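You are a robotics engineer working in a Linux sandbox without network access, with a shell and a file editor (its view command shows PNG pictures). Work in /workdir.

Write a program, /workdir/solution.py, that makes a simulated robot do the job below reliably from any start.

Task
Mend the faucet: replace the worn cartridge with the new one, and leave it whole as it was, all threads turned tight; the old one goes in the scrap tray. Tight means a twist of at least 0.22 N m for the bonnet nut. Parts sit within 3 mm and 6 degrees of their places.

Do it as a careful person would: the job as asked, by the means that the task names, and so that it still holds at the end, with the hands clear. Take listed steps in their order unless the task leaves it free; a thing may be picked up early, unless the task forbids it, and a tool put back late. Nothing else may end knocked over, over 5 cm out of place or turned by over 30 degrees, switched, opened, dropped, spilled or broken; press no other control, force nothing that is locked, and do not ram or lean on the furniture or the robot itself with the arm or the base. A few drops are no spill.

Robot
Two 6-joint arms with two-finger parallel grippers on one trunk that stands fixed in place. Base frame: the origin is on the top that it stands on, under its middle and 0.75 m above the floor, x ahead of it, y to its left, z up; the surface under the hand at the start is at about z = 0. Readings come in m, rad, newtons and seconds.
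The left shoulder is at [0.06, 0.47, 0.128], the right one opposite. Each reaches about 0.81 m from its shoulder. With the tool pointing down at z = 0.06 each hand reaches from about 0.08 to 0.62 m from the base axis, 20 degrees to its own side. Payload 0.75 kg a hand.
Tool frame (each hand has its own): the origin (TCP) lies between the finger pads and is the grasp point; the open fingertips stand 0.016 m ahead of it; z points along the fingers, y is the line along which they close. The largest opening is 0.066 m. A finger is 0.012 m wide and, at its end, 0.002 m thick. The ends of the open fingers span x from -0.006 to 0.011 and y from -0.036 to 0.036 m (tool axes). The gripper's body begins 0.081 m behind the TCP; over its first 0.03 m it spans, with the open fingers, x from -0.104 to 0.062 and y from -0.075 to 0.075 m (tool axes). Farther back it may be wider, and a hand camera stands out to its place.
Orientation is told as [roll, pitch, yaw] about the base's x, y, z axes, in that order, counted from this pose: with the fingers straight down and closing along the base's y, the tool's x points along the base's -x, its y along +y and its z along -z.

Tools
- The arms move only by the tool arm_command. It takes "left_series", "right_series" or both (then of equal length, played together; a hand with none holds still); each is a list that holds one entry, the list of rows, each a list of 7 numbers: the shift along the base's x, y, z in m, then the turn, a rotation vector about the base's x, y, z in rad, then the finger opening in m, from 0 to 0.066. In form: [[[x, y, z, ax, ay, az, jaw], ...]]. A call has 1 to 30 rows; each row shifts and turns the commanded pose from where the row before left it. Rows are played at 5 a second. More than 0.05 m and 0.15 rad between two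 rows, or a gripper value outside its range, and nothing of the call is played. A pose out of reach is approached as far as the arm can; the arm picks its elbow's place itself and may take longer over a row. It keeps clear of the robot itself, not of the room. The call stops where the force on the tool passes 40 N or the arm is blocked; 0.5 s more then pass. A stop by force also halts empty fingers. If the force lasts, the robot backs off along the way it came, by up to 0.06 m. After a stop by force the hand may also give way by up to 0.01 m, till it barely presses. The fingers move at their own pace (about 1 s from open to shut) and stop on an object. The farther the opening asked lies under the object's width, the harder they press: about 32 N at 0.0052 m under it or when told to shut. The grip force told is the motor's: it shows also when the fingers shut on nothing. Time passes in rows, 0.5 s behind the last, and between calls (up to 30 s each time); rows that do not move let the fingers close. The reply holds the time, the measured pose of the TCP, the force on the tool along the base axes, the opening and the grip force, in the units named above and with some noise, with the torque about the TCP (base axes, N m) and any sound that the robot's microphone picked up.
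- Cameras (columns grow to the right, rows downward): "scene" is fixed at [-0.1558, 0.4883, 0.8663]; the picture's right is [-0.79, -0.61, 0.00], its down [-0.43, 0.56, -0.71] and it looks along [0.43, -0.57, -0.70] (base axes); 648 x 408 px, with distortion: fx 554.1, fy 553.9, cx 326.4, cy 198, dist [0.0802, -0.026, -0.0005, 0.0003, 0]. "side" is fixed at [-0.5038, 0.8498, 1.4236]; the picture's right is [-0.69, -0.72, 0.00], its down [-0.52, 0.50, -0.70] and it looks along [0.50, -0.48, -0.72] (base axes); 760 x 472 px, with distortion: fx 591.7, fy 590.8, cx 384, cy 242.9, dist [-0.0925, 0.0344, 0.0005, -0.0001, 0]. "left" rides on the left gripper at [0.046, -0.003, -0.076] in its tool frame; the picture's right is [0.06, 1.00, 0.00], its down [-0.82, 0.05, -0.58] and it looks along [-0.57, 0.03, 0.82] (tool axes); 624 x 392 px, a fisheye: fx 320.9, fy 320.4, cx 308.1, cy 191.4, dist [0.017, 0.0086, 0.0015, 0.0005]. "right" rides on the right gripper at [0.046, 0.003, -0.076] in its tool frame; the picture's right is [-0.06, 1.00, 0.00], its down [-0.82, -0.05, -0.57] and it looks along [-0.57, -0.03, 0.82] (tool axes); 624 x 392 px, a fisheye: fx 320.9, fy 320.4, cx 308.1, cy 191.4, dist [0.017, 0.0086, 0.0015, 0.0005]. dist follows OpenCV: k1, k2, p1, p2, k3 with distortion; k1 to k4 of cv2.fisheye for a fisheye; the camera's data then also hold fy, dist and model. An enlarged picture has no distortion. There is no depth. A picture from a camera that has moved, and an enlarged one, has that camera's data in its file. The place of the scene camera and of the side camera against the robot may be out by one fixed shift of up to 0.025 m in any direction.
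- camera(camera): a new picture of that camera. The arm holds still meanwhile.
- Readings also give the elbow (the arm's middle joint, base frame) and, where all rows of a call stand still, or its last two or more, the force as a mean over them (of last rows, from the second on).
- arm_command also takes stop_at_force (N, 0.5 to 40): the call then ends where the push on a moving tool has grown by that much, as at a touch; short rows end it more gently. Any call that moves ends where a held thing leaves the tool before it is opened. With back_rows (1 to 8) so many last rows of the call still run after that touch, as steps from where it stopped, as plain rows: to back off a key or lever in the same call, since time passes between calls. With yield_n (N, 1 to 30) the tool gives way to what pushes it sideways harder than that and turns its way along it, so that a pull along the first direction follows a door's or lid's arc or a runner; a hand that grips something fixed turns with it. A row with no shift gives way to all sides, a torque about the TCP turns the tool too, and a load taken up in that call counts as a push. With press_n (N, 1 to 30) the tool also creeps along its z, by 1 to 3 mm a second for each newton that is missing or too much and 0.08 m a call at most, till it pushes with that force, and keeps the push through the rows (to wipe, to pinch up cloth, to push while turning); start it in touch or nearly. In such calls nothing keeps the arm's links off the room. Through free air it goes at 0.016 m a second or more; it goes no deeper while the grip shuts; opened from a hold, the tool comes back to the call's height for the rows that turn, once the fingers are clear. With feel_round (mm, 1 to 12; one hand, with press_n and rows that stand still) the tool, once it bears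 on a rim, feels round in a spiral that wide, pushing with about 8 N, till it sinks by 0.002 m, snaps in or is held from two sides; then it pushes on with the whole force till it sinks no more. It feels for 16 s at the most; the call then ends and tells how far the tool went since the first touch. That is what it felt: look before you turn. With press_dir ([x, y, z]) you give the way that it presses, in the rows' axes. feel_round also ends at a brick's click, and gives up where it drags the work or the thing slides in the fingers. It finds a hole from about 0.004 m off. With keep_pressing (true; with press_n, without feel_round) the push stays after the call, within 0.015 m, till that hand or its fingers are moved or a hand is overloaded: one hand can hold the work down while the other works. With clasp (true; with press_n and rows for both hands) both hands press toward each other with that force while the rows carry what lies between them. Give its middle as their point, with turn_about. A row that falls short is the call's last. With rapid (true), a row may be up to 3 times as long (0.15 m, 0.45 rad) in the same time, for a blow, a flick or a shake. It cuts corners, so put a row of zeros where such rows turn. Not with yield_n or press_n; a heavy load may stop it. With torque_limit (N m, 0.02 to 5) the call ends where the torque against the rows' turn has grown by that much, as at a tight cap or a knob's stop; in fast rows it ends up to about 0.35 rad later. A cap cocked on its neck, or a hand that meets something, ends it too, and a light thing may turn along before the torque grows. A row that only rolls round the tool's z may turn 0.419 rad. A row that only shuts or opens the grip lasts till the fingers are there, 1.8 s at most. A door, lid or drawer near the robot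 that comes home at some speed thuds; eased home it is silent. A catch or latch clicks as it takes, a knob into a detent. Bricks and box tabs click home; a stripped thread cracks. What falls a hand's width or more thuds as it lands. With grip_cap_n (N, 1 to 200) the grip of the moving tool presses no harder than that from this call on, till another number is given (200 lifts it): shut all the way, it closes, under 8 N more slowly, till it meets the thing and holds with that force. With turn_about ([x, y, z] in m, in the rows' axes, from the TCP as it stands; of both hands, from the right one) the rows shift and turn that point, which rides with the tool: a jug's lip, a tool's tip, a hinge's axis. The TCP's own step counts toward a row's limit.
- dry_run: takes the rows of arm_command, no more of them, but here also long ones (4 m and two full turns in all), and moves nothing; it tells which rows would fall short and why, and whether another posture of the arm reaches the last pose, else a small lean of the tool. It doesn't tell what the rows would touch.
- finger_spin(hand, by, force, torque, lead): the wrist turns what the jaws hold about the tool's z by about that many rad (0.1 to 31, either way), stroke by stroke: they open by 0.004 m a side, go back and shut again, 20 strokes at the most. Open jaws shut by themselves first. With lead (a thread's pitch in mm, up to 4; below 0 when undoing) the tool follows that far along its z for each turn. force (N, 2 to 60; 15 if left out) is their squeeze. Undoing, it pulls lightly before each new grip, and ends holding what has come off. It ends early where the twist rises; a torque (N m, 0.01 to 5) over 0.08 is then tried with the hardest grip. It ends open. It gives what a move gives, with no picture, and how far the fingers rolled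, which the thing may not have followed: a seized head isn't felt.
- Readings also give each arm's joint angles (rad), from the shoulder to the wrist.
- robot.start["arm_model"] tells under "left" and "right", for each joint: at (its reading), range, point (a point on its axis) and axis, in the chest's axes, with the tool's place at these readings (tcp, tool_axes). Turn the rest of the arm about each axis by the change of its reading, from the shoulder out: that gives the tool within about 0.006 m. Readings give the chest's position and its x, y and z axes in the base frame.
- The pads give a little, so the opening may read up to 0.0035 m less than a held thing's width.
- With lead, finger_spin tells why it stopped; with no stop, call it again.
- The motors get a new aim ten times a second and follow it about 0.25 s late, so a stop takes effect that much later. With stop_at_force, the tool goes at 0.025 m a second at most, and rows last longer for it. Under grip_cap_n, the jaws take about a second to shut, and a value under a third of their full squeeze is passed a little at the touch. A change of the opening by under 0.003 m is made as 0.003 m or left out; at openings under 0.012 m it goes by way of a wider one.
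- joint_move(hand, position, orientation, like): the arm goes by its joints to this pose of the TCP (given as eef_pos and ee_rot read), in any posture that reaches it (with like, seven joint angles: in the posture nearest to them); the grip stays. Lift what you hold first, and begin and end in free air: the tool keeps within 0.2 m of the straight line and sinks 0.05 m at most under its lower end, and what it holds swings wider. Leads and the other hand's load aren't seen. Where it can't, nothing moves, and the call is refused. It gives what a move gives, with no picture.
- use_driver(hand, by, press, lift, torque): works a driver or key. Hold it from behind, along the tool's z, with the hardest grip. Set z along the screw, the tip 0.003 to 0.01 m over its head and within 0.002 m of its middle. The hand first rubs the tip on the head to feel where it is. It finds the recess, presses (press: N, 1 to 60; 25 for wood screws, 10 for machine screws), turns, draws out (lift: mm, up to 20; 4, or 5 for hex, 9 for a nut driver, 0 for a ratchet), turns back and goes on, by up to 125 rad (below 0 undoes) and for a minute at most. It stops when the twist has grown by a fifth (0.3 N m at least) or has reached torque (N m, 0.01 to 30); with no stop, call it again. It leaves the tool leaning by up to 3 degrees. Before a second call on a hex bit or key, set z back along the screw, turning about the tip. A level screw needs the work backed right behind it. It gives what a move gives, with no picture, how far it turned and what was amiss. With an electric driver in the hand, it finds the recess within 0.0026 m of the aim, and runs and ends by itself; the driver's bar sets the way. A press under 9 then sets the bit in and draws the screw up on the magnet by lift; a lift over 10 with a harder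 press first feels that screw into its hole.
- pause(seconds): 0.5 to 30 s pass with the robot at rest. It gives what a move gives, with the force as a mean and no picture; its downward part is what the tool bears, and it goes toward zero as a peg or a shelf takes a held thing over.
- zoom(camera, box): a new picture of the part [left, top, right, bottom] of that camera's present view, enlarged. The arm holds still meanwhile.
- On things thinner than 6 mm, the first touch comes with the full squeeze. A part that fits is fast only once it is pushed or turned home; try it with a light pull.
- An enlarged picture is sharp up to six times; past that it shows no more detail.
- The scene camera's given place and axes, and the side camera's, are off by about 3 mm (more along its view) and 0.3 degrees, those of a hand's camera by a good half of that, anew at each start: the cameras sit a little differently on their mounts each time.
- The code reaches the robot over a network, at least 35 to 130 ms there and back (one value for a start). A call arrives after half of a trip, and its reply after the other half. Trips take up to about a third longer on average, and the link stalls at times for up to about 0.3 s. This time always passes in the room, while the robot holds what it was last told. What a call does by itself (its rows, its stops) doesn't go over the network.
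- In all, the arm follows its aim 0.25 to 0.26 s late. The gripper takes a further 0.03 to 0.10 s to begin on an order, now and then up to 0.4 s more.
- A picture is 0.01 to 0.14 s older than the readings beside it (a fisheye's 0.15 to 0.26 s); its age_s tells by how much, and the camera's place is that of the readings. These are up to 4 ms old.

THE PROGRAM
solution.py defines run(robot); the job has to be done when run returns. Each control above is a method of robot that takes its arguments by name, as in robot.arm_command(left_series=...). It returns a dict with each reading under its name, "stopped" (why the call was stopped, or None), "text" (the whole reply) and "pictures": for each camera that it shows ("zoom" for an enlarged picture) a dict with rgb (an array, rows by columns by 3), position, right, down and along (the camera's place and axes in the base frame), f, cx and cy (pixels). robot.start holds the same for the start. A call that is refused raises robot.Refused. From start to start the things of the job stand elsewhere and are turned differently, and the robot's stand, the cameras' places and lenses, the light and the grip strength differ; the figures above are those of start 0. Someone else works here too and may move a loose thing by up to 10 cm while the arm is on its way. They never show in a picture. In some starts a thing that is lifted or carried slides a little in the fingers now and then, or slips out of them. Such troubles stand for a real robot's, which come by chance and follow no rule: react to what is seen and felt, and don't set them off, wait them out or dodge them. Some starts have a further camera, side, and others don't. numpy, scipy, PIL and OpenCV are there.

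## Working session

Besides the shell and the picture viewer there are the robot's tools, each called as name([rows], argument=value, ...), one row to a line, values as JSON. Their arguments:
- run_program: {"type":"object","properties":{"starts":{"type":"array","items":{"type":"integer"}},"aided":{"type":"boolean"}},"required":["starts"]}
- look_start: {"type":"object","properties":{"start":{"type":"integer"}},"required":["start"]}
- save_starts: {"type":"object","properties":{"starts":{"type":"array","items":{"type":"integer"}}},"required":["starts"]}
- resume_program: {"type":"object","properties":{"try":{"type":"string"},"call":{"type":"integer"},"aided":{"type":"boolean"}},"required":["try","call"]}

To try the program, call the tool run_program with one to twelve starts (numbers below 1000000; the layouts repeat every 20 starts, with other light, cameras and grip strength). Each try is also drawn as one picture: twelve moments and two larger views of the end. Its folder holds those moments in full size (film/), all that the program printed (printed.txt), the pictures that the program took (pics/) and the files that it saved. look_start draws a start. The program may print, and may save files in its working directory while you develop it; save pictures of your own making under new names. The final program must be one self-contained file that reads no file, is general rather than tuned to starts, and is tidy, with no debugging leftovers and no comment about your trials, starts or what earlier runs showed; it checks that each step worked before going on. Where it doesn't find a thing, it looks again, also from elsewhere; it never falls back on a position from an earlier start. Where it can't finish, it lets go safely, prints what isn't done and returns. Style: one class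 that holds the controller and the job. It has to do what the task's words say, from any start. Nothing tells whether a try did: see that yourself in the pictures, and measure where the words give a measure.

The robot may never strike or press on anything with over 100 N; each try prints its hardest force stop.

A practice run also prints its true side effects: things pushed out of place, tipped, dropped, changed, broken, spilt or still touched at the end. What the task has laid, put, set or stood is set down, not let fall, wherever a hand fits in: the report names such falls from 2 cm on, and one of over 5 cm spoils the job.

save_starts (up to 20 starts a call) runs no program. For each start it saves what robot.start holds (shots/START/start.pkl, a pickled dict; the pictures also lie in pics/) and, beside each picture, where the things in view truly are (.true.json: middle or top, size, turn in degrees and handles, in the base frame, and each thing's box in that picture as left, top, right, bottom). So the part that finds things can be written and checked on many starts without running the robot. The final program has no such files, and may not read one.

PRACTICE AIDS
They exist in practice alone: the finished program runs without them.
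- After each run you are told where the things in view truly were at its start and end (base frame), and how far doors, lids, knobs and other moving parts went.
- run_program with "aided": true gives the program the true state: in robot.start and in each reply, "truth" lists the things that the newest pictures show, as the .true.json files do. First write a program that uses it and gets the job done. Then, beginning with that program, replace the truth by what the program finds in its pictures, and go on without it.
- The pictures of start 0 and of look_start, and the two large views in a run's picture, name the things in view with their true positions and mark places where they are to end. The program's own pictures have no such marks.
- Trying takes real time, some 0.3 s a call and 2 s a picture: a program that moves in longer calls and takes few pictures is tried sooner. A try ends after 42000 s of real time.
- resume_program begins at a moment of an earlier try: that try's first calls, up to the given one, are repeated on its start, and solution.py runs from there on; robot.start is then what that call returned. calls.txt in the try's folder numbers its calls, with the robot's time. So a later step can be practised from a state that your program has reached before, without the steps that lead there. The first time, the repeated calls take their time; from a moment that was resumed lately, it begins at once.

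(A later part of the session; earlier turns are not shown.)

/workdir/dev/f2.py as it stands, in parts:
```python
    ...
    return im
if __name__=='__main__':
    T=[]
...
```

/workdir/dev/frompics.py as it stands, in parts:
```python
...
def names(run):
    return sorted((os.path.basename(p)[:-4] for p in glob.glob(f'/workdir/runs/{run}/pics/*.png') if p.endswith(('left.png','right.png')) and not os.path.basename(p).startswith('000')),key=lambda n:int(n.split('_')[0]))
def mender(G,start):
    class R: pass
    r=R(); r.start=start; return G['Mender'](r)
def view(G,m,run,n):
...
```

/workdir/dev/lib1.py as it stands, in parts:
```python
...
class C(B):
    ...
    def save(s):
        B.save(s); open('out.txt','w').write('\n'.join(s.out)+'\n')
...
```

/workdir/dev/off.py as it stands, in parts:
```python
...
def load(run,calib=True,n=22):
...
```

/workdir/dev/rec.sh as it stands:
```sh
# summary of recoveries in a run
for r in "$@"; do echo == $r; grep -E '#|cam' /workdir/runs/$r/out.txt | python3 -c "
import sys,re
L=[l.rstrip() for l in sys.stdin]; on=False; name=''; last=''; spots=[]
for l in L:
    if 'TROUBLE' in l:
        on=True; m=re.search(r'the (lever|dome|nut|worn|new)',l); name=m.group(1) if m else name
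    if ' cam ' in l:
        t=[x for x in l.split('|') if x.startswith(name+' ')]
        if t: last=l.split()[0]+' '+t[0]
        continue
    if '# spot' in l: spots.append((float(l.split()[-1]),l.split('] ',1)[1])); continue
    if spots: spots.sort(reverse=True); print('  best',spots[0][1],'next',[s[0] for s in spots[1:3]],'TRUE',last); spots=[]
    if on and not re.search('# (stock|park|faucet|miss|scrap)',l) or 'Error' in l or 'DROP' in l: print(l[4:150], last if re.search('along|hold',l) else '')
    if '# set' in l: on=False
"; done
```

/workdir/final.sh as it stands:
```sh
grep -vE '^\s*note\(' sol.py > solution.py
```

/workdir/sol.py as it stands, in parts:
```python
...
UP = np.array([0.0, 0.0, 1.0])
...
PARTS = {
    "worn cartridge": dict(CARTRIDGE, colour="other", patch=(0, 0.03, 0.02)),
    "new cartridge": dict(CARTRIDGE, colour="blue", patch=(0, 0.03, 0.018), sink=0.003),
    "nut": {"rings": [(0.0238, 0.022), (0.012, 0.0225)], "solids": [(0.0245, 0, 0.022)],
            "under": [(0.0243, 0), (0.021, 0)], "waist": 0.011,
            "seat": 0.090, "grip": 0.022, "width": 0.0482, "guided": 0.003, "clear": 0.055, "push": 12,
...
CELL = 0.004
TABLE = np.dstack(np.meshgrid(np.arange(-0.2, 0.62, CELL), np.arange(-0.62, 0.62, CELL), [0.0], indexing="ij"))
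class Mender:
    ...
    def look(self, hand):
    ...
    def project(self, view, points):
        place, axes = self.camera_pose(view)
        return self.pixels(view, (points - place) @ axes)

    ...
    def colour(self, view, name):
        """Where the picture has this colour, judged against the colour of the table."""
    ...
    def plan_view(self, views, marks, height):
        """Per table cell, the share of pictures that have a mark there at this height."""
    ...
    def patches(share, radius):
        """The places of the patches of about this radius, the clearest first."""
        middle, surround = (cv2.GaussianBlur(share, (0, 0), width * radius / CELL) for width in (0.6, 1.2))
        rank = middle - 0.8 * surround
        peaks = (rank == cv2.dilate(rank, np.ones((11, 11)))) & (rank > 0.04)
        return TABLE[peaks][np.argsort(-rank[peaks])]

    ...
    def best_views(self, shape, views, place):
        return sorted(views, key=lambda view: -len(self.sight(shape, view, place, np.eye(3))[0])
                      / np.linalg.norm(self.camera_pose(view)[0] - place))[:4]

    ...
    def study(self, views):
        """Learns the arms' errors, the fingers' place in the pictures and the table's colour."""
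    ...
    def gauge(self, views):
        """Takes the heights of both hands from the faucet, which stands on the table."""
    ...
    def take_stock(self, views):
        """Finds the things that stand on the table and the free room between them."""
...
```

```bash
cd /workdir && bash final.sh; bash dev/rec.sh 034_start101 034_start106 034_start107 | cut -c1-190
```

```text
== 034_start101
# TROUBLE the lever slipped out of the fingers 
  best [ 0.2271 -0.216   0.013 ] 98.0 0.25 next [0.24, 0.17] TRUE 118 lever [194, -175, 15] 19 90 
# grip right (3, 17) 25.4 10.8 21 
# along [ 1.6 -3.  -0.4] [-0.2  0.6  0.7] 0.16 0.07 [ 0.2301 -0.2168  0.0146] 124 lever [194, -175, 15] 19 90 
  best [ 0.2341 -0.2149  0.0095] 92.0 0.28 next [] TRUE 124 lever [194, -175, 15] 19 90 
# grip right (3, 4) 27.1 11.2 9 
# along [13.1 -6.4 -4.2] [-0.1 -0.3  0.3] 0.1 0.07 [ 0.2454 -0.2055  0.0131] 129 lever [194, -175, 15] 19 90 
  best [ 0.2259 -0.2144  0.0113] 86.0 0.26 next [] TRUE 129 lever [194, -175, 15] 19 90 
# grip right (9, 5) 25.5 10.9 12 
# along [ 0.1  6.8 -5.6] [-0.4 -1.3 -0.5] 0.29 0.2 [ 0.2315 -0.2141  0.0181] 135 lever [194, -175, 15] 19 90 
# seize 0.0021 
  best [ 0.2264 -0.2151  0.0129] 91.0 0.26 next [] TRUE 135 lever [194, -175, 15] 19 90 
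# TROUBLE the lever could not be gripped 
  best [ 0.3553 -0.1962  0.0216] 108.0 0.34 next [0.3, 0.24] TRUE 201 lever [194, -175, 15] 19 90 
# grip right (3, 4) 16.4 0.4 19 
# along [ 6.3 -6.2 -5.2] [ 0.4  0.1 -0.3] 0.09 0.03 [ 0.3584 -0.1898  0.029 ] 208 lever [194, -175, 15] 19 90 
  best [ 0.3051 -0.1594  0.0264] 100.0 0.34 next [] TRUE 208 lever [194, -175, 15] 19 90 
# grip left (5, 19) 12.5 6.9 51 
# along [-7.2 -1.2 -0.7] [ 0.   0.3 -0. ] 0.12 0.11 [ 0.305  -0.1635  0.0325] 214 lever [194, -175, 15] 19 90
  best [ 0.3043 -0.1592  0.0249] 100.0 0.27 next [] TRUE 214 lever [194, -175, 15] 19 90
# grip left (5, 18) 12.0 6.4 50 
# along [-7.1  0.2 -1.6] [-0.3  1.   1.5] 0.13 0.11 [ 0.3054 -0.1625  0.0313] 219 lever [194, -175, 15] 19 90
# seize 0.0 
  best [ 0.3014 -0.1954  0.0118] 91.0 0.3 next [] TRUE 219 lever [194, -175, 15] 19 90
# TROUBLE the lever could not be gripped 
  best [ 0.3554 -0.1967  0.0214] 108.0 0.34 next [0.31, 0.26] TRUE 285 lever [194, -175, 15] 19 90 
# grip right (3, 4) 19.1 3.2 20 
# along [  7.9 -10.7   0. ] [-0.2 -0.5  0.1] 0.11 0.04 [ 0.3605 -0.1851  0.0254] 292 lever [194, -175, 15] 19 90 
  best [ 0.3062 -0.2109  0.0319] 99.0 0.3 next [] TRUE 292 lever [194, -175, 15] 19 90 
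# grip right (9, 5) 17.3 2.7 10 
# along [ 4.1 -0.9 -1.3] [-0.4  0.8  0.2] 0.27 0.18 [ 0.3103 -0.2095  0.0326] 297 lever [194, -175, 15] 19 90 
# seize 0.0 
  best [ 0.3015 -0.2061  0.0126] 84.0 0.25 next [] TRUE 297 lever [194, -175, 15] 19 90 
# grip right (9, 5) 25.5 10.9 15 
# along [ 1.5 -3.5 -2.7] [-0.6 -3.5 -0.4] 0.28 0.2 [ 0.3025 -0.2019  0.0145] 318 lever [194, -175, 15] 19 90 
# seize 0.0021 
  best [ 0.3001 -0.1959  0.0107] 86.0 0.26 next [] TRUE 318 lever [194, -175, 15] 19 90 
# TROUBLE the lever could not be gripped 
  best [ 0.3645 -0.2859  0.0114] 100.0 0.34 next [0.32, 0.25] TRUE 383 lever [194, -175, 15] 19 90 
# grip right (3, 18) 22.4 4.0 13 
# along [ 8.   7.2 -4.7] [ 0.5 -0.4 -1.1] 0.08 0.04 [ 0.3724 -0.2929  0.0164] 390 lever [194, -175, 15] 19 90 
  best [ 0.3161 -0.2942  0.0164] 77.0 0.31 next [] TRUE 390 lever [194, -175, 15] 19 90 
# grip right (3, 16) 21.1 11.2 24 
# along [ 4.6  4.7 -0.9] [ 0.9 -0.4 -1. ] 0.12 0.06 [ 0.3205 -0.2897  0.0145] 396 lever [194, -175, 15] 19 90 
  best [ 0.3193 -0.344   0.0115] 91.0 0.26 next [] TRUE 396 lever [194, -175, 15] 19 90 
# grip right (3, 7) 15.0 0.4 9 
# along [-11.   -5.5   0.8] [ 0.4  0.8 -0.9] 0.14 0.04 [ 0.3216 -0.3321  0.0096] 402 lever [194, -175, 15] 19 90 
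# seize 0.0 
  best [ 0.312  -0.3034  0.0121] 97.0 0.26 next [] TRUE 402 lever [194, -175, 15] 19 90 
# TROUBLE the lever could not be gripped 
  best [ 0.2448 -0.2194  0.0151] 104.0 0.31 next [0.29, 0.27] TRUE 467 lever [194, -175, 15] 19 90 
# grip right (3, 17) 25.9 11.3 18 
# along [ 1.4 -0.8  1.6] [ 0.7 -1.4 -1.8] 0.12 0.06 [ 0.2456 -0.2212  0.0141] 473 lever [194, -175, 15] 19 90 
  best [ 0.249  -0.1747  0.019 ] 96.0 0.35 next [] TRUE 473 lever [194, -175, 15] 19 90 
# grip right (3, 8) 17.4 7.5 17 
# along [-2.2 -7.1  0.8] [ 0.1 -0.8  0.3] 0.12 0.06 [ 0.2424 -0.1768  0.0161] 479 lever [194, -175, 15] 19 90 
  best [ 0.2551 -0.2139  0.0111] 83.0 0.27 next [] TRUE 479 lever [194, -175, 15] 19 90 
# grip right (3, 7) 25.2 10.6 14 
# along [ 2.3  0.4 -4.5] [-0.9 -0.1  0.9] 0.13 0.05 [ 0.2579 -0.2135  0.0153] 485 lever [194, -175, 15] 19 90 
# seize 0.0021 
  best [ 0.2548 -0.2135  0.0094] 90.0 0.27 next [] TRUE 485 lever [194, -175, 15] 19 90 
# TROUBLE the lever could not be gripped 
  best [ 0.2537 -0.191   0.0309] 97.0 0.27 next [0.27, 0.26] TRUE 550 lever [194, -175, 15] 19 90 
# grip right (3, 17) 26.6 12.0 33 
# along [11.9 -0.7 -5.8] [-0.2  0.2  1.1] 0.08 0.08 [ 0.2471 -0.2473  0.027 ] 556 lever [194, -175, 15] 19 90 
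  best [ 0.3043 -0.246   0.008 ] 90.0 0.32 next [] TRUE 556 lever [194, -175, 15] 19 90 
# grip right (9, 17) 27.5 8.8 12 
# along [ 2.   1.4 -5.6] [ 0.3 -1.2  0.9] 0.32 0.22 [ 0.3046 -0.244   0.0137] 562 lever [194, -175, 15] 19 90 
# seize 0.0039 
  best [ 0.3062 -0.2468  0.0085] 53.0 0.26 next [] TRUE 562 lever [194, -175, 15] 19 90 
# grip right (1, 20) 22.8 11.4 24 
# along [ 2.5  6.6 -0.6] [ 0.6  0.1 -0.6] 0.11 0.07 [ 0.3039 -0.2404  0.0107] 582 lever [194, -175, 15] 19 90 
  best [ 0.348  -0.3042  0.0257] 111.0 0.27 next [] TRUE 582 lever [194, -175, 15] 19 90 
# TROUBLE the lever could not be gripped 
== 034_start106
# DROP lever 
# TROUBLE the lever dropped 
  best [ 0.1355 -0.1429  0.0136] 104.0 0.23 next [0.16, 0.14] TRUE 128 lever [166, -156, 15] 123 90 
# grip right (5, 3) 15.8 2.6 46 
# along [-7.4  8.  -1.1] [ 0.1 -0.1  0.1] 0.06 0.06 [ 0.1373 -0.1337  0.0195] 134 lever [166, -156, 15] 123 90 
  best [ 0.177  -0.1851  0.0249] 148.0 0.25 next [] TRUE 134 lever [166, -156, 15] 123 90 
# grip right (7, 4) 18.0 0.3 15 
# along [-4.8  0.9  2.3] [ 0.3 -0.9  0.5] 0.15 0.07 [ 0.18  -0.181  0.023] 139 lever [166, -156, 15] 123 90 
  best [ 0.1693 -0.1853  0.001 ] 27.0 0.2 next [] TRUE 139 lever [166, -156, 15] 123 90 
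# grip right (1, 12) 2.2 0.2 4 
# along [ 8.3  5.1 -8.4] [-0.  -0.5  1.5] 0.14 0.0 [ 0.161  -0.1799  0.0092] 144 lever [166, -156, 15] 123 90 
# TROUBLE the right hand was stopped on its way 
  best [ 0.1375 -0.145   0.0175] 95.0 0.22 next [0.15, 0.15] TRUE 215 lever [166, -155, 15] 123 90 
# grip right (9, 12) 12.9 6.4 25 
# along [ 3.5 -9.9 -0.4] [ 1.3 -1.4  0.8] 0.15 0.09 [ 0.1377 -0.1353  0.0134] 222 lever [166, -155, 15] 123 90
  best [ 0.166  -0.1755  0.0163] 44.0 0.19 next [] TRUE 222 lever [166, -155, 15] 123 90
# grip right (11, 22) 4.7 2.7 29 
# along [12.3  5.6  6.4] [0.4 0.  0.1] 0.12 0.0 [ 0.1751 -0.1831  0.0072] 227 lever [166, -155, 15] 123 90 
  best [ 0.1694 -0.1844  0.0061] 46.0 0.18 next [] TRUE 227 lever [166, -155, 15] 123 90 
# grip right (0, 1) 15.7 15.7 46 
# along [ 8.9 -2.5 -2.5] [ 0.8  0.5 -0.5] 0.17 0.19 [ 0.1674 -0.1801  0.0145] 233 lever [166, -155, 15] 123 90
  best [ 0.1793 -0.195   0.0132] 51.0 0.21 next [] TRUE 233 lever [166, -155, 15] 123 90
# TROUBLE the lever could not be gripped 
  best [ 0.143  -0.1539  0.0283] 104.0 0.21 next [0.16, 0.15] TRUE 283 lever [166, -155, 15] 123 90 
# grip right (9, 20) 10.6 0.8 25 
# along [ 0.2  0.2 -0.4] [-0.  -4.4  1.2] 0.25 0.19 [ 0.1433 -0.1541  0.0286] 290 lever [166, -155, 15] 123 90
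# TROUBLE the right hand was stopped on its way 
  best [ 0.143  -0.1539  0.0283] 104.0 0.21 next [0.16, 0.15] TRUE 290 lever [166, -155, 15] 123 90
# grip right (9, 20) 10.6 0.8 25 
# along [ 0.2 -2.6 -0.8] [ 0.  -3.2  1.7] 0.24 0.17 [ 0.143  -0.1517  0.0299] 310 lever [166, -155, 15] 123 90
# TROUBLE the right hand was stopped on its way 
  best [ 0.1428 -0.1527  0.0283] 105.0 0.23 next [0.22, 0.17] TRUE 375 lever [166, -155, 15] 123 90 
# grip right (5, 2) 14.2 2.5 45 
# along [-0.5 -0.2  3. ] [ 0.1  0.1 -0.7] 0.04 0.06 [ 0.1452 -0.1522  0.0265] 381 lever [166, -155, 15] 123 90 
  best [ 0.1944 -0.1413  0.0279] 153.0 0.24 next [] TRUE 381 lever [166, -155, 15] 123 90 
# grip right (7, 10) 16.7 5.0 6 
# along [-1.4  0.1 -0.3] [0.4 0.3 0.2] 0.11 0.08 [ 0.1958 -0.1416  0.0283] 386 lever [166, -155, 15] 123 90 
  best [ 0.1962 -0.1418  0.027 ] 153.0 0.2 next [] TRUE 386 lever [166, -155, 15] 123 90 
# grip right (5, 22) 21.9 10.2 5 
# along [11.5  1.2  1.4] [ 0.  -0.3 -0.4] 0.1 0.13 [ 0.207  -0.1459  0.0262] 392 lever [166, -155, 15] 123 90
  best [ 0.1652 -0.1823  0.0248] 138.0 0.18 next [] TRUE 392 lever [166, -155, 15] 123 90
# TROUBLE the lever could not be gripped 
  best [ 0.143  -0.1555  0.0276] 104.0 0.2 next [0.2, 0.16] TRUE 441 lever [166, -155, 15] 123 90 
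# grip right (5, 3) 16.0 2.8 48 
# along [  2.  -12.5  -0.1] [-0.1  0.2  0.6] 0.13 0.12 [ 0.146  -0.1625  0.0301] 447 lever [166, -155, 15] 123 90 
  best [ 0.1812 -0.1425  0.0327] 154.0 0.24 next [] TRUE 447 lever [166, -155, 15] 123 90 
# grip right (5, 22) 11.7 0.1 7 
# along [ 2.8 -5.9 -0.1] [ 0.1 -0.1  0.1] 0.08 0.06 [ 0.1851 -0.1374  0.0334] 453 lever [166, -155, 15] 123 90
  best [ 0.1747 -0.1346  0.0174] 91.0 0.19 next [] TRUE 453 lever [166, -155, 15] 123 90
# grip left (4, 5) 8.4 2.0 32 
# along [-6.7 -3.9 -1.4] [ 0.2 -1.2  0.9] 0.13 0.15 [ 0.1785 -0.139   0.0228] 458 lever [166, -155, 15] 123 90 
# seize 0.0 
  best [ 0.1895 -0.1097  0.0083] 47.0 0.2 next [] TRUE 458 lever [166, -155, 15] 123 90 
# TROUBLE the lever could not be gripped 
== 034_start107
# DROP lever 
# TROUBLE the lever dropped 
  best [ 0.0665 -0.1844  0.0075] 70.0 0.24 next [0.18, 0.16] TRUE 127 lever [8, -169, 15] 54 90 
# grip right (11, 17) 18.7 2.3 40 
# along [12.6  3.1 -5. ] [0.2 0.6 0.1] 0.0 0.0 [ 0.059  -0.1734  0.0034] 134 lever [8, -169, 15] 54 90 
  best [ 0.0345 -0.1414  0.0172] 106.0 0.21 next [] TRUE 134 lever [8, -169, 15] 54 90 
# grip right (9, 5) 15.0 0.4 18 
# along [0.7 2.  3. ] [-0.3 -4.2 -1.3] 0.27 0.16 [ 0.0328 -0.1431  0.0145] 140 lever [8, -169, 15] 54 90 
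# TROUBLE the right hand was stopped on its way 
  best [ 0.0334 -0.14    0.0211] 105.0 0.24 next [0.23, 0.18] TRUE 209 lever [6, -167, 15] 53 90 
# grip right (9, 8) 16.2 0.3 15 
# along [1.7 5.4 0.3] [-0.1 -2.1  0.8] 0.22 0.19 [ 0.0306 -0.1448  0.0203] 215 lever [6, -167, 15] 53 90 
  best [ 0.0279 -0.1478  0.0191] 117.0 0.21 next [] TRUE 215 lever [6, -167, 15] 53 90 
# grip right (3, 18) 19.3 0.9 27 
# along [-12.4   5.   -5. ] [-0.   1.4  0.9] 0.07 0.08 [ 0.0421 -0.1488  0.0175] 221 lever [6, -167, 15] 53 90 
  best [ 0.027  -0.1371  0.011 ] 82.0 0.25 next [] TRUE 221 lever [6, -167, 15] 53 90 
# grip right (2, 17) 17.0 0.9 23 
# along [ 1.9  0.7 -4. ] [ 0.4  1.7 -0.7] 0.3 0.2 [ 0.0276 -0.1361  0.0154] 226 lever [6, -167, 15] 53 90 
# seize 0.0472 
  best [ 0.0273 -0.1367  0.0119] 83.0 0.27 next [] TRUE 226 lever [6, -167, 15] 53 90 
# TROUBLE the lever could not be gripped 
  best [ 0.031  -0.1419  0.0203] 105.0 0.23 next [0.18, 0.16] TRUE 293 lever [9, -167, 15] 60 90 
# grip right (9, 8) 16.8 0.9 23 
# along [ 3.4  6.7 -6.8] [-0.1 -3.1  0.4] 0.23 0.14 [ 0.029  -0.1512  0.0237] 299 lever [9, -167, 15] 60 90 
# TROUBLE the right hand was stopped on its way 
  best [ 0.031  -0.1419  0.0203] 105.0 0.23 next [0.18, 0.16] TRUE 299 lever [9, -167, 15] 60 90 
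# grip right (9, 8) 16.8 0.9 23 
# along [-6.3 -0.4  1.8] [-0.2 -2.1  2.6] 0.19 0.13 [ 0.0266 -0.1371  0.0204] 320 lever [8, -155, 15] 59 90 
  best [ 0.0581 -0.1933  0.0159] 66.0 0.27 next [] TRUE 320 lever [8, -155, 15] 59 90 
# grip right (2, 16) 13.1 2.0 23 
# along [-12.4  13.2  -0.2] [-0.8 -0.6  1.4] 0.21 0.19 [ 0.0409 -0.1935  0.0102] 325 lever [8, -155, 15] 59 90 
# TROUBLE the right hand was stopped on its way 
  best [ 0.0297 -0.1288  0.0173] 108.0 0.25 next [0.18, 0.16] TRUE 396 lever [8, -155, 15] 59 90 
# grip right (3, 18) 18.8 0.5 19 
# along [8.3 3.1 5.8] [-0.7  0.5  1.8] 0.11 0.18 [ 0.0229 -0.1213  0.0142] 403 lever [8, -155, 15] 59 90 
  best [-0.0042 -0.1518  0.0229] 90.0 0.25 next [] TRUE 403 lever [8, -155, 15] 59 90 
# grip right (9, 8) 16.3 0.4 17 
# along [13.   2.3 -5.5] [-0.2 -0.7  1.1] 0.21 0.16 [ 0.0058 -0.1608  0.0275] 409 lever [8, -155, 15] 59 90 
# seize 0.0 
  best [-0.0053 -0.1524  0.0211] 93.0 0.23 next [] TRUE 409 lever [8, -155, 15] 59 90 
# grip right (9, 8) 16.2 0.2 14 
# along [12.3 -9.3  4. ] [-0.1 -0.5  1.4] 0.22 0.13 [ 0.0088 -0.149   0.0144] 430 lever [12, -143, 15] 61 90 
# TROUBLE the right hand was stopped on its way 
  best [ 0.0297 -0.1288  0.0173] 108.0 0.25 next [0.18, 0.16] TRUE 430 lever [12, -143, 15] 61 90 
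# grip right (3, 18) 18.8 0.5 19 
# along [-7.8 11.2 -4.4] [-0.  -0.2  0.4] 0.08 0.11 [ 0.0432 -0.1238  0.0179] 451 lever [11, -143, 15] 61 90 
  best [-0.005  -0.1525  0.0248] 94.0 0.26 next [] TRUE 451 lever [11, -143, 15] 61 90 
# grip right (9, 8) 16.1 0.2 11 
# along [ -0.5 -12.3  -0.3] [-0.2 -2.8 -1.6] 0.18 0.13 [-0.0018 -0.1407  0.0229] 457 lever [11, -143, 15] 61 90 
# TROUBLE the right hand was stopped on its way 
```

```bash
cd /workdir && grep -B4 'stopped on its way' runs/034_start106/out.txt runs/034_start107/out.txt -h | cut -c1-230 | head -40; cat dev/off.py | head -30; python - <<'E'
import pickle
L=pickle.load(open('/workdir/runs/034_start106/log.pkl','rb'))
print([t for t in L[134][2]['truth'] if 'lever' in t['name']])
E
```

```text
157 r move<steer<descend p=[ 165.8 -178.8   36.5] z=[4.3 3.2] yaw=-6.9 F=[-1.1, -9.2, 29.6] Tz=0.03 o=0.065 
158 r move<steer<descend p=[ 165.7 -178.7   36.3] z=[4.2 3.3] yaw=-7.1 F=[-3.1, -16.5, 34.1] Tz=0.03 o=0.065 
    # miss [-2.2  3.1 -8.8]
159 r move<steer<descend p=[ 166.1 -178.6   36.7] z=[4.4 3.3] yaw=-7.1 F=[1.5, 0.5, 4.8] Tz=-0.02 o=0.0658 ['stopped in row 1 (right hand): the force on the tool passed its limit at 40 N (the readings are from after the stop); the
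    # TROUBLE the right hand was stopped on its way 
--
    # miss [  2.7  -3.2 -33.6]
297 r move<steer<descend p=[ 169.8 -160.1   65.6] z=[-21.3  16.2] yaw=-171.7 F=[4.9, -5.5, 26.8] Tz=0.27 o=0.0658 
298 r move<steer<descend p=[ 170.  -159.9   65.5] z=[-21.3  16.4] yaw=-172.3 F=[7.4, -6.6, 36.9] Tz=0.28 o=0.0658 
299 r move<steer<descend p=[ 170.3 -160.3   65.9] z=[-21.2  16.6] yaw=-172.8 F=[-0.8, -1.7, 4.6] Tz=-0.07 o=0.0658 ['stopped in row 2 (right hand): the force on the tool passed its limit at 49 N (the readings are from after the st
    # TROUBLE the right hand was stopped on its way 
--
    # miss [  1.6  -1.6 -31.9]
317 r move<steer<descend p=[ 167.6 -159.4   65.7] z=[-20.6  16.3] yaw=-172.7 F=[4.7, -8.4, 29.0] Tz=0.23 o=0.0661 
318 r move<steer<descend p=[ 168.  -159.    65.5] z=[-20.2  16.7] yaw=-173.6 F=[5.3, -10.7, 36.1] Tz=0.14 o=0.0661 
319 r move<steer<descend p=[ 168.1 -159.3   65.8] z=[-20.2  16.7] yaw=-173.7 F=[0.3, -1.2, 3.7] Tz=-0.06 o=0.0658 ['stopped in row 2 (right hand): the force on the tool passed its limit at 51 N (the readings are from after the sto
    # TROUBLE the right hand was stopped on its way 
--
    # miss [  0.2   0.1 -13.4]
151 r move<steer<descend p=[  46.5 -150.    34.2] z=[-21.1   7.2] yaw=140.6 F=[4.5, -6.0, 23.0] Tz=0.33 o=0.066 
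152 r move<steer<descend p=[  46.5 -149.8   34.1] z=[-21.1   7.3] yaw=140.4 F=[6.2, -10.5, 31.0] Tz=0.25 o=0.066 
153 r move<steer<descend p=[  46.3 -149.6   34.3] z=[-21.    7.4] yaw=140.2 F=[0.2, 0.4, 3.1] Tz=0.01 o=0.066 ['stopped in row 1 (right hand): the force on the tool passed its limit at 44 N (the readings are from after the stop); 
    # TROUBLE the right hand was stopped on its way 
--
306 r move<steer<descend p=[  36.4 -166.9   46.9] z=[-2.6 24.3] yaw=135.2 F=[2.4, -11.8, 16.6] Tz=0.11 o=0.0659 
    # miss [ -0.4  -0.7 -16.9]
307 r move<steer<descend p=[  36.  -162.4   46.9] z=[-2.6 24.7] yaw=135.0 F=[3.4, -15.3, 27.0] Tz=0.11 o=0.0658 
308 r move<steer<descend p=[  35.5 -158.1   47. ] z=[-2.6 25.6] yaw=134.6 F=[0.9, -3.6, 3.0] Tz=0.01 o=0.0659 ['stopped in row 2 (right hand): the force on the tool passed its limit at 40 N (the readings are from after the stop); 
    # TROUBLE the right hand was stopped on its way 
--
337 r move<steer<descend p=[  29.6 -193.3   28.1] z=[16.9 14.2] yaw=135.6 F=[-2.6, -6.2, 17.8] Tz=-0.08 o=0.066 
    # miss [-0.5  0.5 -4.8]
338 r move<steer<descend p=[  29.  -193.    27.9] z=[16.8 14.5] yaw=136.7 F=[-5.3, -13.8, 35.6] Tz=0.01 o=0.066 
339 r move<steer<descend p=[  28.6 -193.1   28.1] z=[16.9 14.6] yaw=137.2 F=[1.5, -2.4, 4.3] Tz=0.06 o=0.0658 ['stopped in row 1 (right hand): the force on the tool passed its limit at 45 N (the readings are from after the stop); 
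    # TROUBLE the right hand was stopped on its way 
--
    # miss [  1.3  -3.1 -39.2]
437 r move<steer<descend p=[  26.3 -138.4   61.5] z=[-7.7 -9.7] yaw=157.7 F=[4.3, 3.9, 25.7] Tz=-0.17 o=0.0655 
438 r move<steer<descend p=[  26.4 -138.3   61.5] z=[-7.7 -9.7] yaw=157.6 F=[5.1, 3.8, 35.1] Tz=-0.12 o=0.0653 
439 r move<steer<descend p=[  26.1 -138.3   61.5] z=[-7.9 -9.8] yaw=157.6 F=[0.6, -1.7, 0.0] Tz=-0.05 o=0.0659 ['stopped in row 2 (right hand): the force on the tool passed its limit at 42 N (the readings are from after the stop);
import sys,pickle,time,os; sys.path.insert(0,'/workdir')
from sol import *
import warnings; warnings.simplefilter("ignore"); os.path.exists("/workdir/m1.png") and os.remove("/workdir/m1.png")
np.set_printoptions(precision=4,suppress=True,linewidth=200)
class Fake:
    def __init__(s,st): s.start=st
    def camera(s,camera): return s.r
def load(run,calib=True,n=22):
    L=pickle.load(open(f'/workdir/runs/{run}/log.pkl','rb')); f=Fake(L[0][2]); m=Mender(f); V=[]
    for i,(nm,k,r) in enumerate(L):
        if 'left_eef_pos' in r: m.now=r
        if nm=='camera' and k['camera'] in SIDE:
            f.r=r; v=m.look(k['camera']); v['i']=i; v['now']=m.now; v['truth']={t['name']:t for t in r.get('truth',[]) if 'centre' in t}; V.append(v)
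    m.T={t['name']:t for t in L[0][2].get('truth',[]) if 'centre' in t}
    c=f'/workdir/runs/{run}/cal.pkl'
    if calib:
        if os.path.exists(c): m.error=pickle.load(open(c,'rb'))
        else: m.calibrate(V[:n]); pickle.dump(m.error,open(c,'wb'))
    return m,V
def mont(ims,cols,w=None,out='/workdir/m1.png'):
    import mont as M; M.mont([np.ascontiguousarray(i[...,::-1]) if i.ndim==3 else np.dstack([i]*3) for i in ims],out,cols,w)
def fingers(V):
    for h in SIDE:
        W=[v for v in V[:22] if v['hand']==h]; g=np.array([cv2.blur(v['rgb'].max(2),(3,3)) for v in W]); top=np.sort(g,0)[-2]
        clear=cv2.erode((top>.6*np.median(g[:,:100])).astype(np.float32),np.ones((9,9)))
        for v in V:
            if v['hand']==h and v['now'][h+'_opening']>.06: v['clear']=clear
def draw(m,shape,v,p,R,k=2,pad=15,im=None):
    pts,uv,n=m.sight(shape,v,p,R); im=cv2.resize(v['rgb'],None,fx=k,fy=k,interpolation=cv2.INTER_CUBIC)
    for u in uv: cv2.circle(im,tuple(int(x) for x in ((u+.5)*k-.5)*16),16,(0,255,0),-1,cv2.LINE_AA,4)
[{'name': 'mixer lever', 'centre': [0.166, -0.156, 0.015], 'size': [0.04, 0.093, 0.036], 'yaw': 123.0, 'tilt': 90, 'foot_top_z': [-0.012, 0.043]}]
```

```bash
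cd /workdir && python - <<'E'
import pickle,numpy as np
from PIL import Image, ImageDraw
W=Image.new('RGB',(624*3,392*3))
for r,(run,ids) in enumerate((('034_start101',(124,135,208)),('034_start106',(134,139,290)),('034_start107',(140,226,299)))):
    L=pickle.load(open(f'runs/{run}/log.pkl','rb'))
    for c,i in enumerate(ids):
        im=Image.fromarray(list(L[i][2]['pictures'].values())[0]['rgb']); ImageDraw.Draw(im).text((5,5),f'{run} {i}',fill='yellow'); W.paste(im,(624*c,392*r))
    del L
W.save('/tmp/a.png')
E
```

```text
(no output)
```

View /tmp/a.png

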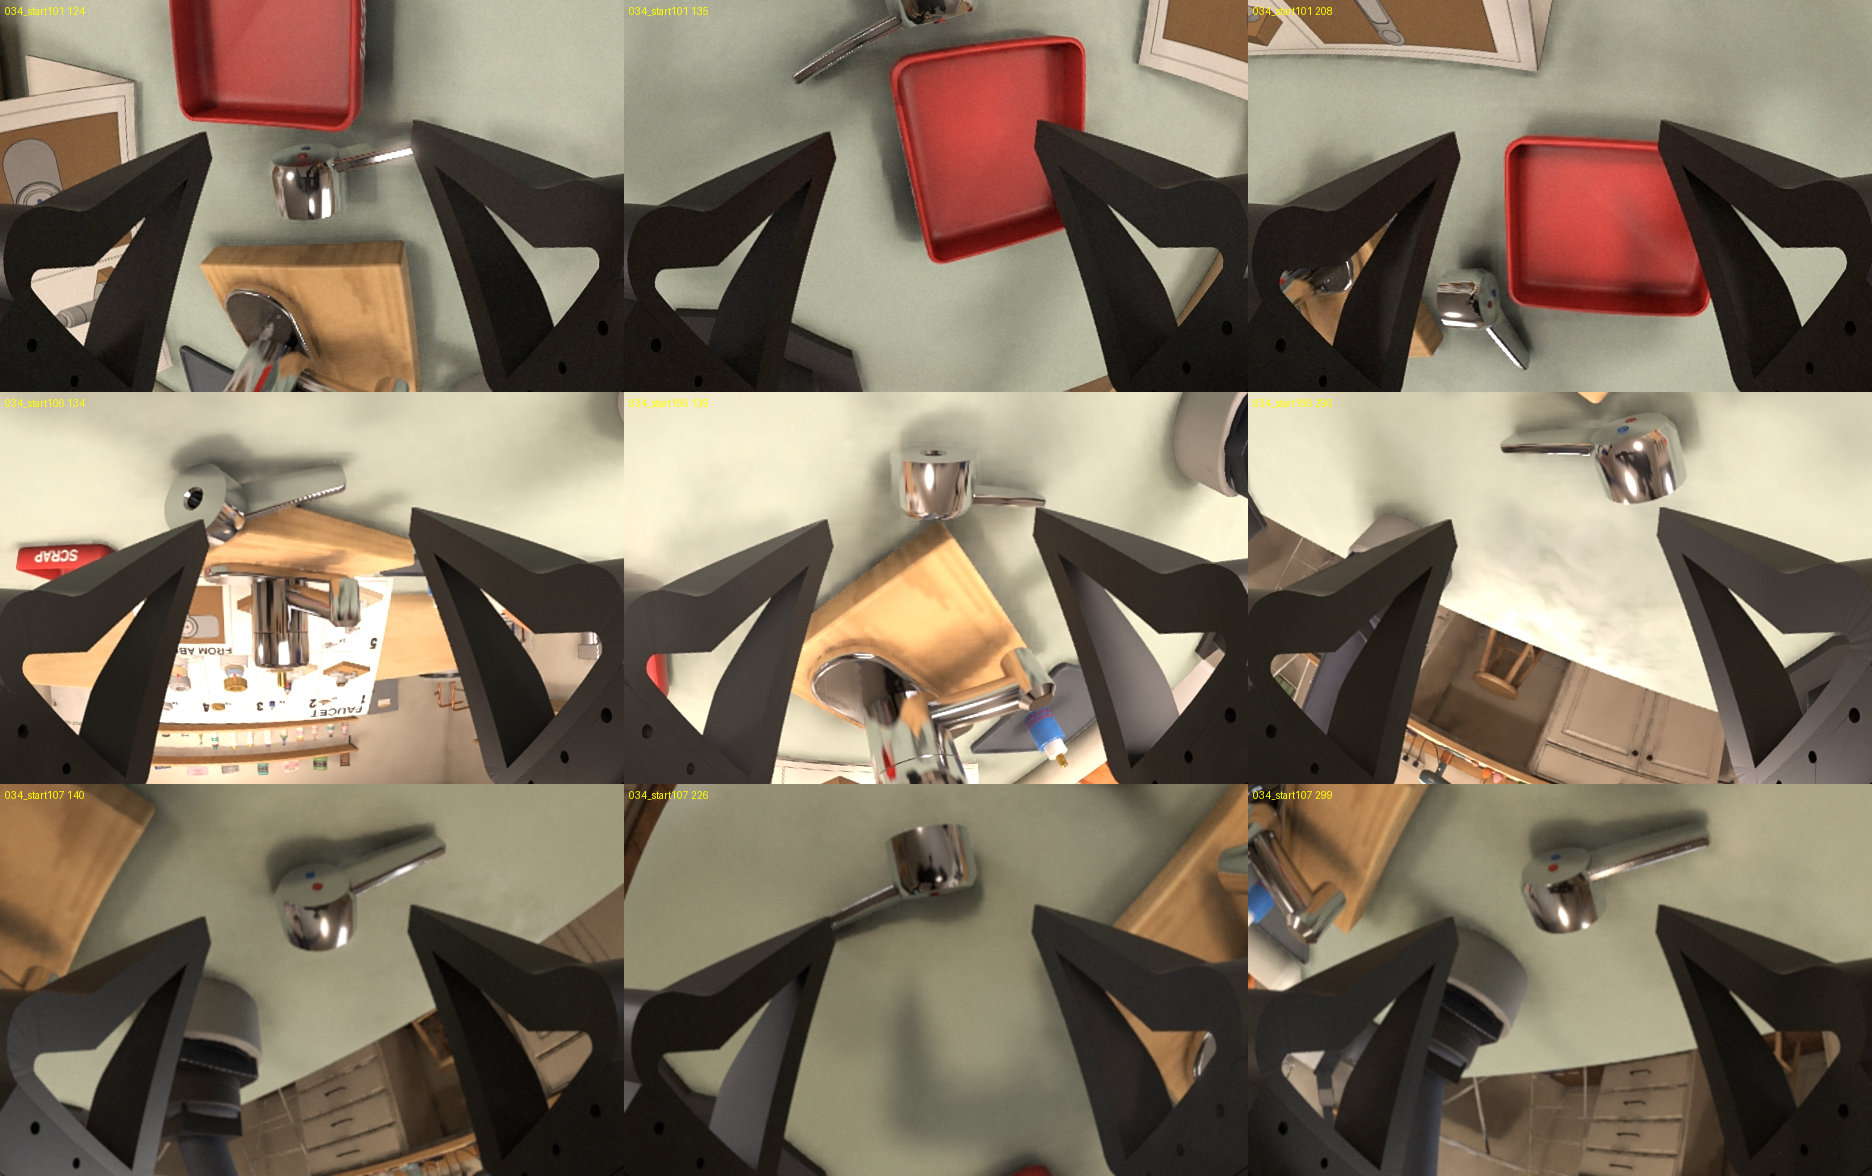

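```bash
cd /workdir && ls -d runs/029* runs/02[2-7]*; grep -l 'TROUBLE the lever' runs/*/out.txt; cat > dev/mkset.py <<'E'
"""test states: first survey after the first trouble with NAME, plus the close views after it"""
from frompics import *
import re
G=load(note=lambda *a:0)
def build(run):
    out=open(f'/workdir/runs/{run}/out.txt').read().split('\n')
    L=pickle.load(open(f'/workdir/runs/{run}/log.pkl','rb'))
    m=mender(G,L[0][2]); cams=[i for i,(n,k,r) in enumerate(L) if n=='camera']
    def V(i):
        m.now=[r for n,k,r in L[:i] if 'left_eef_pos' in r][-1]; m.robot.camera=lambda camera:L[i][2]
        v=m.look(L[i][1]['camera']); v['i']=i; return v
    F=[V(i) for i in cams[:22]]; m.study(F); m.gauge(F); m.take_stock(F)
    # surveys = runs of 22 pictures made from survey
    sv=[int(out[j+1].split()[0]) for j,l in enumerate(out[:-1]) if '<survey' in l and 'stand_aside' not in l and ' cam ' in out[j+1]]
    S=[sv[k:k+22] for k in range(22,len(sv)-21,22)][:2]
    for n,ids in enumerate(S):
        m.fitted=['worn cartridge','nut','dome']; m.places['lever']=None
        views=[V(i) for i in ids]; m.take_stock(views)
        T=[t for nn,k,r in L[:ids[-1]+1] for t in r.get('truth',[]) if 'lever' in t['name']][-1]
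        nxt=[i for i in cams if i>ids[-1]][:3]; close=[V(i) for i in nxt if i not in sv]
        for v in close: v['truth']=([t for t in L[v['i']][2].get('truth',[]) if 'lever' in t['name']]+[None])[0]
        strip=lambda vs:[dict(v,edges={}) for v in vs]
        st={k:getattr(m,k) for k in('error','height_error','places','fitted','slack','room','clear','table_tone','now')}
        pickle.dump(dict(name='lever',truth=T,start=L[0][2],state=st,views=strip(views),first=strip(F),close=strip(close)),open(f'/workdir/dev/cache/L{run}_{n}.pkl','wb')); print(run,n,T,len(close),flush=True)
for run in sys.argv[1:]: build(run)
E
cd dev; (python mkset.py 034_start100 034_start101 034_start103 034_start105 034_start106 034_start107 > /tmp/m1.txt 2>&1 &); python mkset.py $(cd ../runs; ls -d 029*) 2>&1 | cut -c1-170; sleep 45; cut -c1-170 /tmp/m1.txt
```

```text
runs/022_start13
runs/022_start34
runs/022_start35
runs/022_start4
runs/022_start6
runs/022_start7
runs/023_start13
runs/023_start6
runs/023_start7
runs/024_start0
runs/024_start16
runs/024_start3
runs/024_start9
runs/025_start40
runs/025_start41
runs/025_start42
runs/025_start43
runs/025_start45
runs/025_start48
runs/026_start42
runs/027_start0
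runs/027_start16
runs/027_start42
runs/027_start50
runs/029_start66
runs/029_start74
runs/029_start77
runs/029_start82
runs/029_start83
runs/019_start21/out.txt
runs/019_start22/out.txt
runs/020_start22/out.txt
runs/022_start34/out.txt
runs/023_start13/out.txt
runs/023_start6/out.txt
runs/023_start7/out.txt
runs/028_start62/out.txt
runs/029_start66/out.txt
runs/029_start74/out.txt
runs/029_start77/out.txt
runs/029_start82/out.txt
runs/029_start83/out.txt
runs/034_start100/out.txt
runs/034_start101/out.txt
runs/034_start103/out.txt
runs/034_start105/out.txt
runs/034_start106/out.txt
runs/034_start107/out.txt
029_start66 0 {'name': 'mixer lever', 'centre': [0.312, -0.253, 0.018], 'size': [0.04, 0.093, 0.036], 'yaw': -118.0, 'tilt': 0, 'foot_top_z': [0.0, 0.036]} 3
029_start74 0 {'name': 'mixer lever', 'centre': [0.206, 0.064, 0.038], 'size': [0.04, 0.093, 0.036], 'yaw': -132.0, 'tilt': 47, 'foot_top_z': [-0.01, 0.087]} 0
029_start74 1 {'name': 'mixer lever', 'centre': [0.206, 0.064, 0.038], 'size': [0.04, 0.093, 0.036], 'yaw': -132.0, 'tilt': 47, 'foot_top_z': [-0.01, 0.087]} 3
029_start77 0 {'name': 'mixer lever', 'centre': [0.471, 0.042, 0.014], 'size': [0.04, 0.093, 0.036], 'yaw': -156.0, 'tilt': 175, 'foot_top_z': [-0.008, 0.036]} 3
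029_start82 0 {'name': 'mixer lever', 'centre': [0.082, 0.05, 0.014], 'size': [0.04, 0.093, 0.036], 'yaw': 161.0, 'tilt': 175, 'foot_top_z': [-0.008, 0.036]} 3
029_start82 1 {'name': 'mixer lever', 'centre': [0.145, -0.178, 0.018], 'size': [0.04, 0.093, 0.036], 'yaw': 3.0, 'tilt': 0, 'foot_top_z': [0.0, 0.036]} 3
029_start83 0 {'name': 'mixer lever', 'centre': [0.348, -0.092, 0.014], 'size': [0.04, 0.093, 0.036], 'yaw': -87.0, 'tilt': 175, 'foot_top_z': [-0.008, 0.036]} 3
034_start100 0 {'name': 'mixer lever', 'centre': [0.189, 0.201, 0.018], 'size': [0.04, 0.093, 0.036], 'yaw': 173.0, 'tilt': 0, 'foot_top_z': [0.0, 0.036]} 3
034_start101 0 {'name': 'mixer lever', 'centre': [0.194, -0.175, 0.015], 'size': [0.04, 0.093, 0.036], 'yaw': 19.0, 'tilt': 90, 'foot_top_z': [-0.012, 0.043]} 3
034_start101 1 {'name': 'mixer lever', 'centre': [0.194, -0.175, 0.015], 'size': [0.04, 0.093, 0.036], 'yaw': 19.0, 'tilt': 90, 'foot_top_z': [-0.012, 0.043]} 3
034_start103 0 {'name': 'mixer lever', 'centre': [0.017, 0.122, 0.014], 'size': [0.04, 0.093, 0.036], 'yaw': 81.0, 'tilt': 175, 'foot_top_z': [-0.008, 0.036]} 3
034_start105 0 {'name': 'mixer lever', 'centre': [0.173, -0.002, 0.025], 'size': [0.04, 0.093, 0.036], 'yaw': 152.0, 'tilt': 10, 'foot_top_z': [-0.002, 0.051]} 3
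034_start106 0 {'name': 'mixer lever', 'centre': [0.166, -0.156, 0.015], 'size': [0.04, 0.093, 0.036], 'yaw': 123.0, 'tilt': 90, 'foot_top_z': [-0.012, 0.043]} 3
034_start106 1 {'name': 'mixer lever', 'centre': [0.166, -0.155, 0.015], 'size': [0.04, 0.093, 0.036], 'yaw': 123.0, 'tilt': 90, 'foot_top_z': [-0.012, 0.043]} 3
034_start107 0 {'name': 'mixer lever', 'centre': [0.008, -0.169, 0.015], 'size': [0.04, 0.093, 0.036], 'yaw': 54.0, 'tilt': 90, 'foot_top_z': [-0.012, 0.043]} 2
034_start107 1 {'name': 'mixer lever', 'centre': [0.006, -0.167, 0.015], 'size': [0.04, 0.093, 0.036], 'yaw': 53.0, 'tilt': 90, 'foot_top_z': [-0.012, 0.043]} 3
```

```bash
cd /workdir/dev && cat > f7.py <<'E'
from frompics import *
run='030_start100'; G=load(note=lambda *a:0); start=pickle.load(open('/tmp/start100.pkl','rb'))
m=mender(G,start); N=names(run)
V=[view(G,m,run,n) for n in N[:22]]; m.study(V); m.gauge(V); m.take_stock(V)
m.fitted=['new cartridge','nut','dome']; del m.places['new cartridge']; m.places['worn cartridge']=(np.array([.37,-.298,.004]),0); m.places['lever']=None
T=dict(centre=[.111,-.034,.015],tilt=90,yaw=2)
for n,(a,b,cl) in enumerate(((801,846,'924_left 931_left 936_left'),(873,918,'1062_left 1067_left 1072_left'))):
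    S=[view(G,m,run,x) for x in N if a<=int(x.split('_')[0])<=b]; m.take_stock(S); strip=lambda vs:[dict(v,edges={}) for v in vs]
    st={k:getattr(m,k) for k in('error','height_error','places','fitted','slack','room','clear','table_tone','now')}
    pickle.dump(dict(name='lever',truth=T,start=start,state=st,views=strip(S),first=strip(V),close=[dict(view(G,m,run,x),truth=T) for x in cl.split()]),open(f'cache/L030_start100_{n}.pkl','wb'))
E
python f7.py; cat > g0.py <<'E'
from frompics import *
import cv2,time
def state(G,f):
    S=pickle.load(open(f,'rb')); m=mender(G,S['start'])
    for k,v in S['state'].items(): setattr(m,k,v)
    fix=lambda vs:[dict(v,edges={},dist=[float(k) for k in v['dist']]) for v in vs]
    m.views,m.first_views,S['close']=fix(S['views']),fix(S['first']),fix(S['close']); return m,S
if __name__=='__main__':
    G=load(); globals().update({k:G[k] for k in 'PARTS TABLE CELL UP'.split()}); rows=[]
    for f in sys.argv[1:]:
        m,S=state(G,f); c=np.array(S['truth']['centre'])
        views=list(map(m.news,m.first_views,m.views)); pv=m.plan_view(views,[v['changed']*(1-m.colour(v,'blue')) for v in views],.02)
        spots=m.patches(pv,.025)[:4]; print(f,c,spots[:,:2].tolist())
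        i,j=((c-TABLE[0,0])[:2]/CELL).astype(int); pad=np.pad(pv,30)[i:i+60,j:j+60]; row=[np.dstack([cv2.resize(pad*255,(300,300),interpolation=0)]*3).astype(np.uint8)]
        for s in spots: cv2.circle(row[0],tuple((((s-c)[1::-1]/CELL+30.5)*5).astype(int).tolist()),4,(255,0,0),-1)
        for v in m.best_views(PARTS['lever'],views,c):
            x,y=m.project(v,c).astype(int); im=v['rgb'].copy(); ch=v['changed']; im=cv2.resize(np.pad(im,((60,60),(60,60),(0,0)))[y:y+120,x:x+120],(300,300),interpolation=cv2.INTER_CUBIC)
            ch=cv2.resize(np.pad(ch,60)[y:y+120,x:x+120],(300,300),interpolation=0); im[cv2.morphologyEx(ch,cv2.MORPH_GRADIENT,np.ones((2,2)))>0]=(0,255,255); row.append(im)
        rows.append(np.hstack(row))
    Image.fromarray(np.vstack(rows)).save('/tmp/a.png')
E
python g0.py cache/L034_start101_0.pkl cache/L034_start106_0.pkl cache/L034_start107_0.pkl cache/L030_start100_0.pkl cache/L029_start74_0.pkl | cut -c1-200
```

```text
cache/L034_start101_0.pkl [ 0.194 -0.175  0.015] [[0.21200000000000035, -0.1679999999999996], [0.2720000000000004, -0.2959999999999997], [0.12800000000000028, 0.09600000000000064], [0.0880000000000002
cache/L034_start106_0.pkl [ 0.166 -0.156  0.015] [[0.17600000000000032, -0.1759999999999996], [0.2720000000000004, -0.0679999999999995], [0.33200000000000046, -0.12799999999999956]]
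cache/L034_start107_0.pkl [ 0.008 -0.169  0.015] [[0.0360000000000002, -0.15199999999999958], [0.24400000000000038, -0.03999999999999948], [0.17600000000000032, 5.551115123125783e-16], [0.128000000000
cache/L030_start100_0.pkl [ 0.111 -0.034  0.015] [[0.3680000000000005, -0.2959999999999997], [0.1360000000000003, -0.02799999999999947], [0.30000000000000043, 0.1480000000000007], [0.3840000000000005,
cache/L029_start74_0.pkl [0.206 0.064 0.038] [[0.22800000000000037, 0.06400000000000061], [0.33600000000000046, 0.008000000000000562], [0.0400000000000002, 0.556000000000001], [0.2600000000000004, -0.
```

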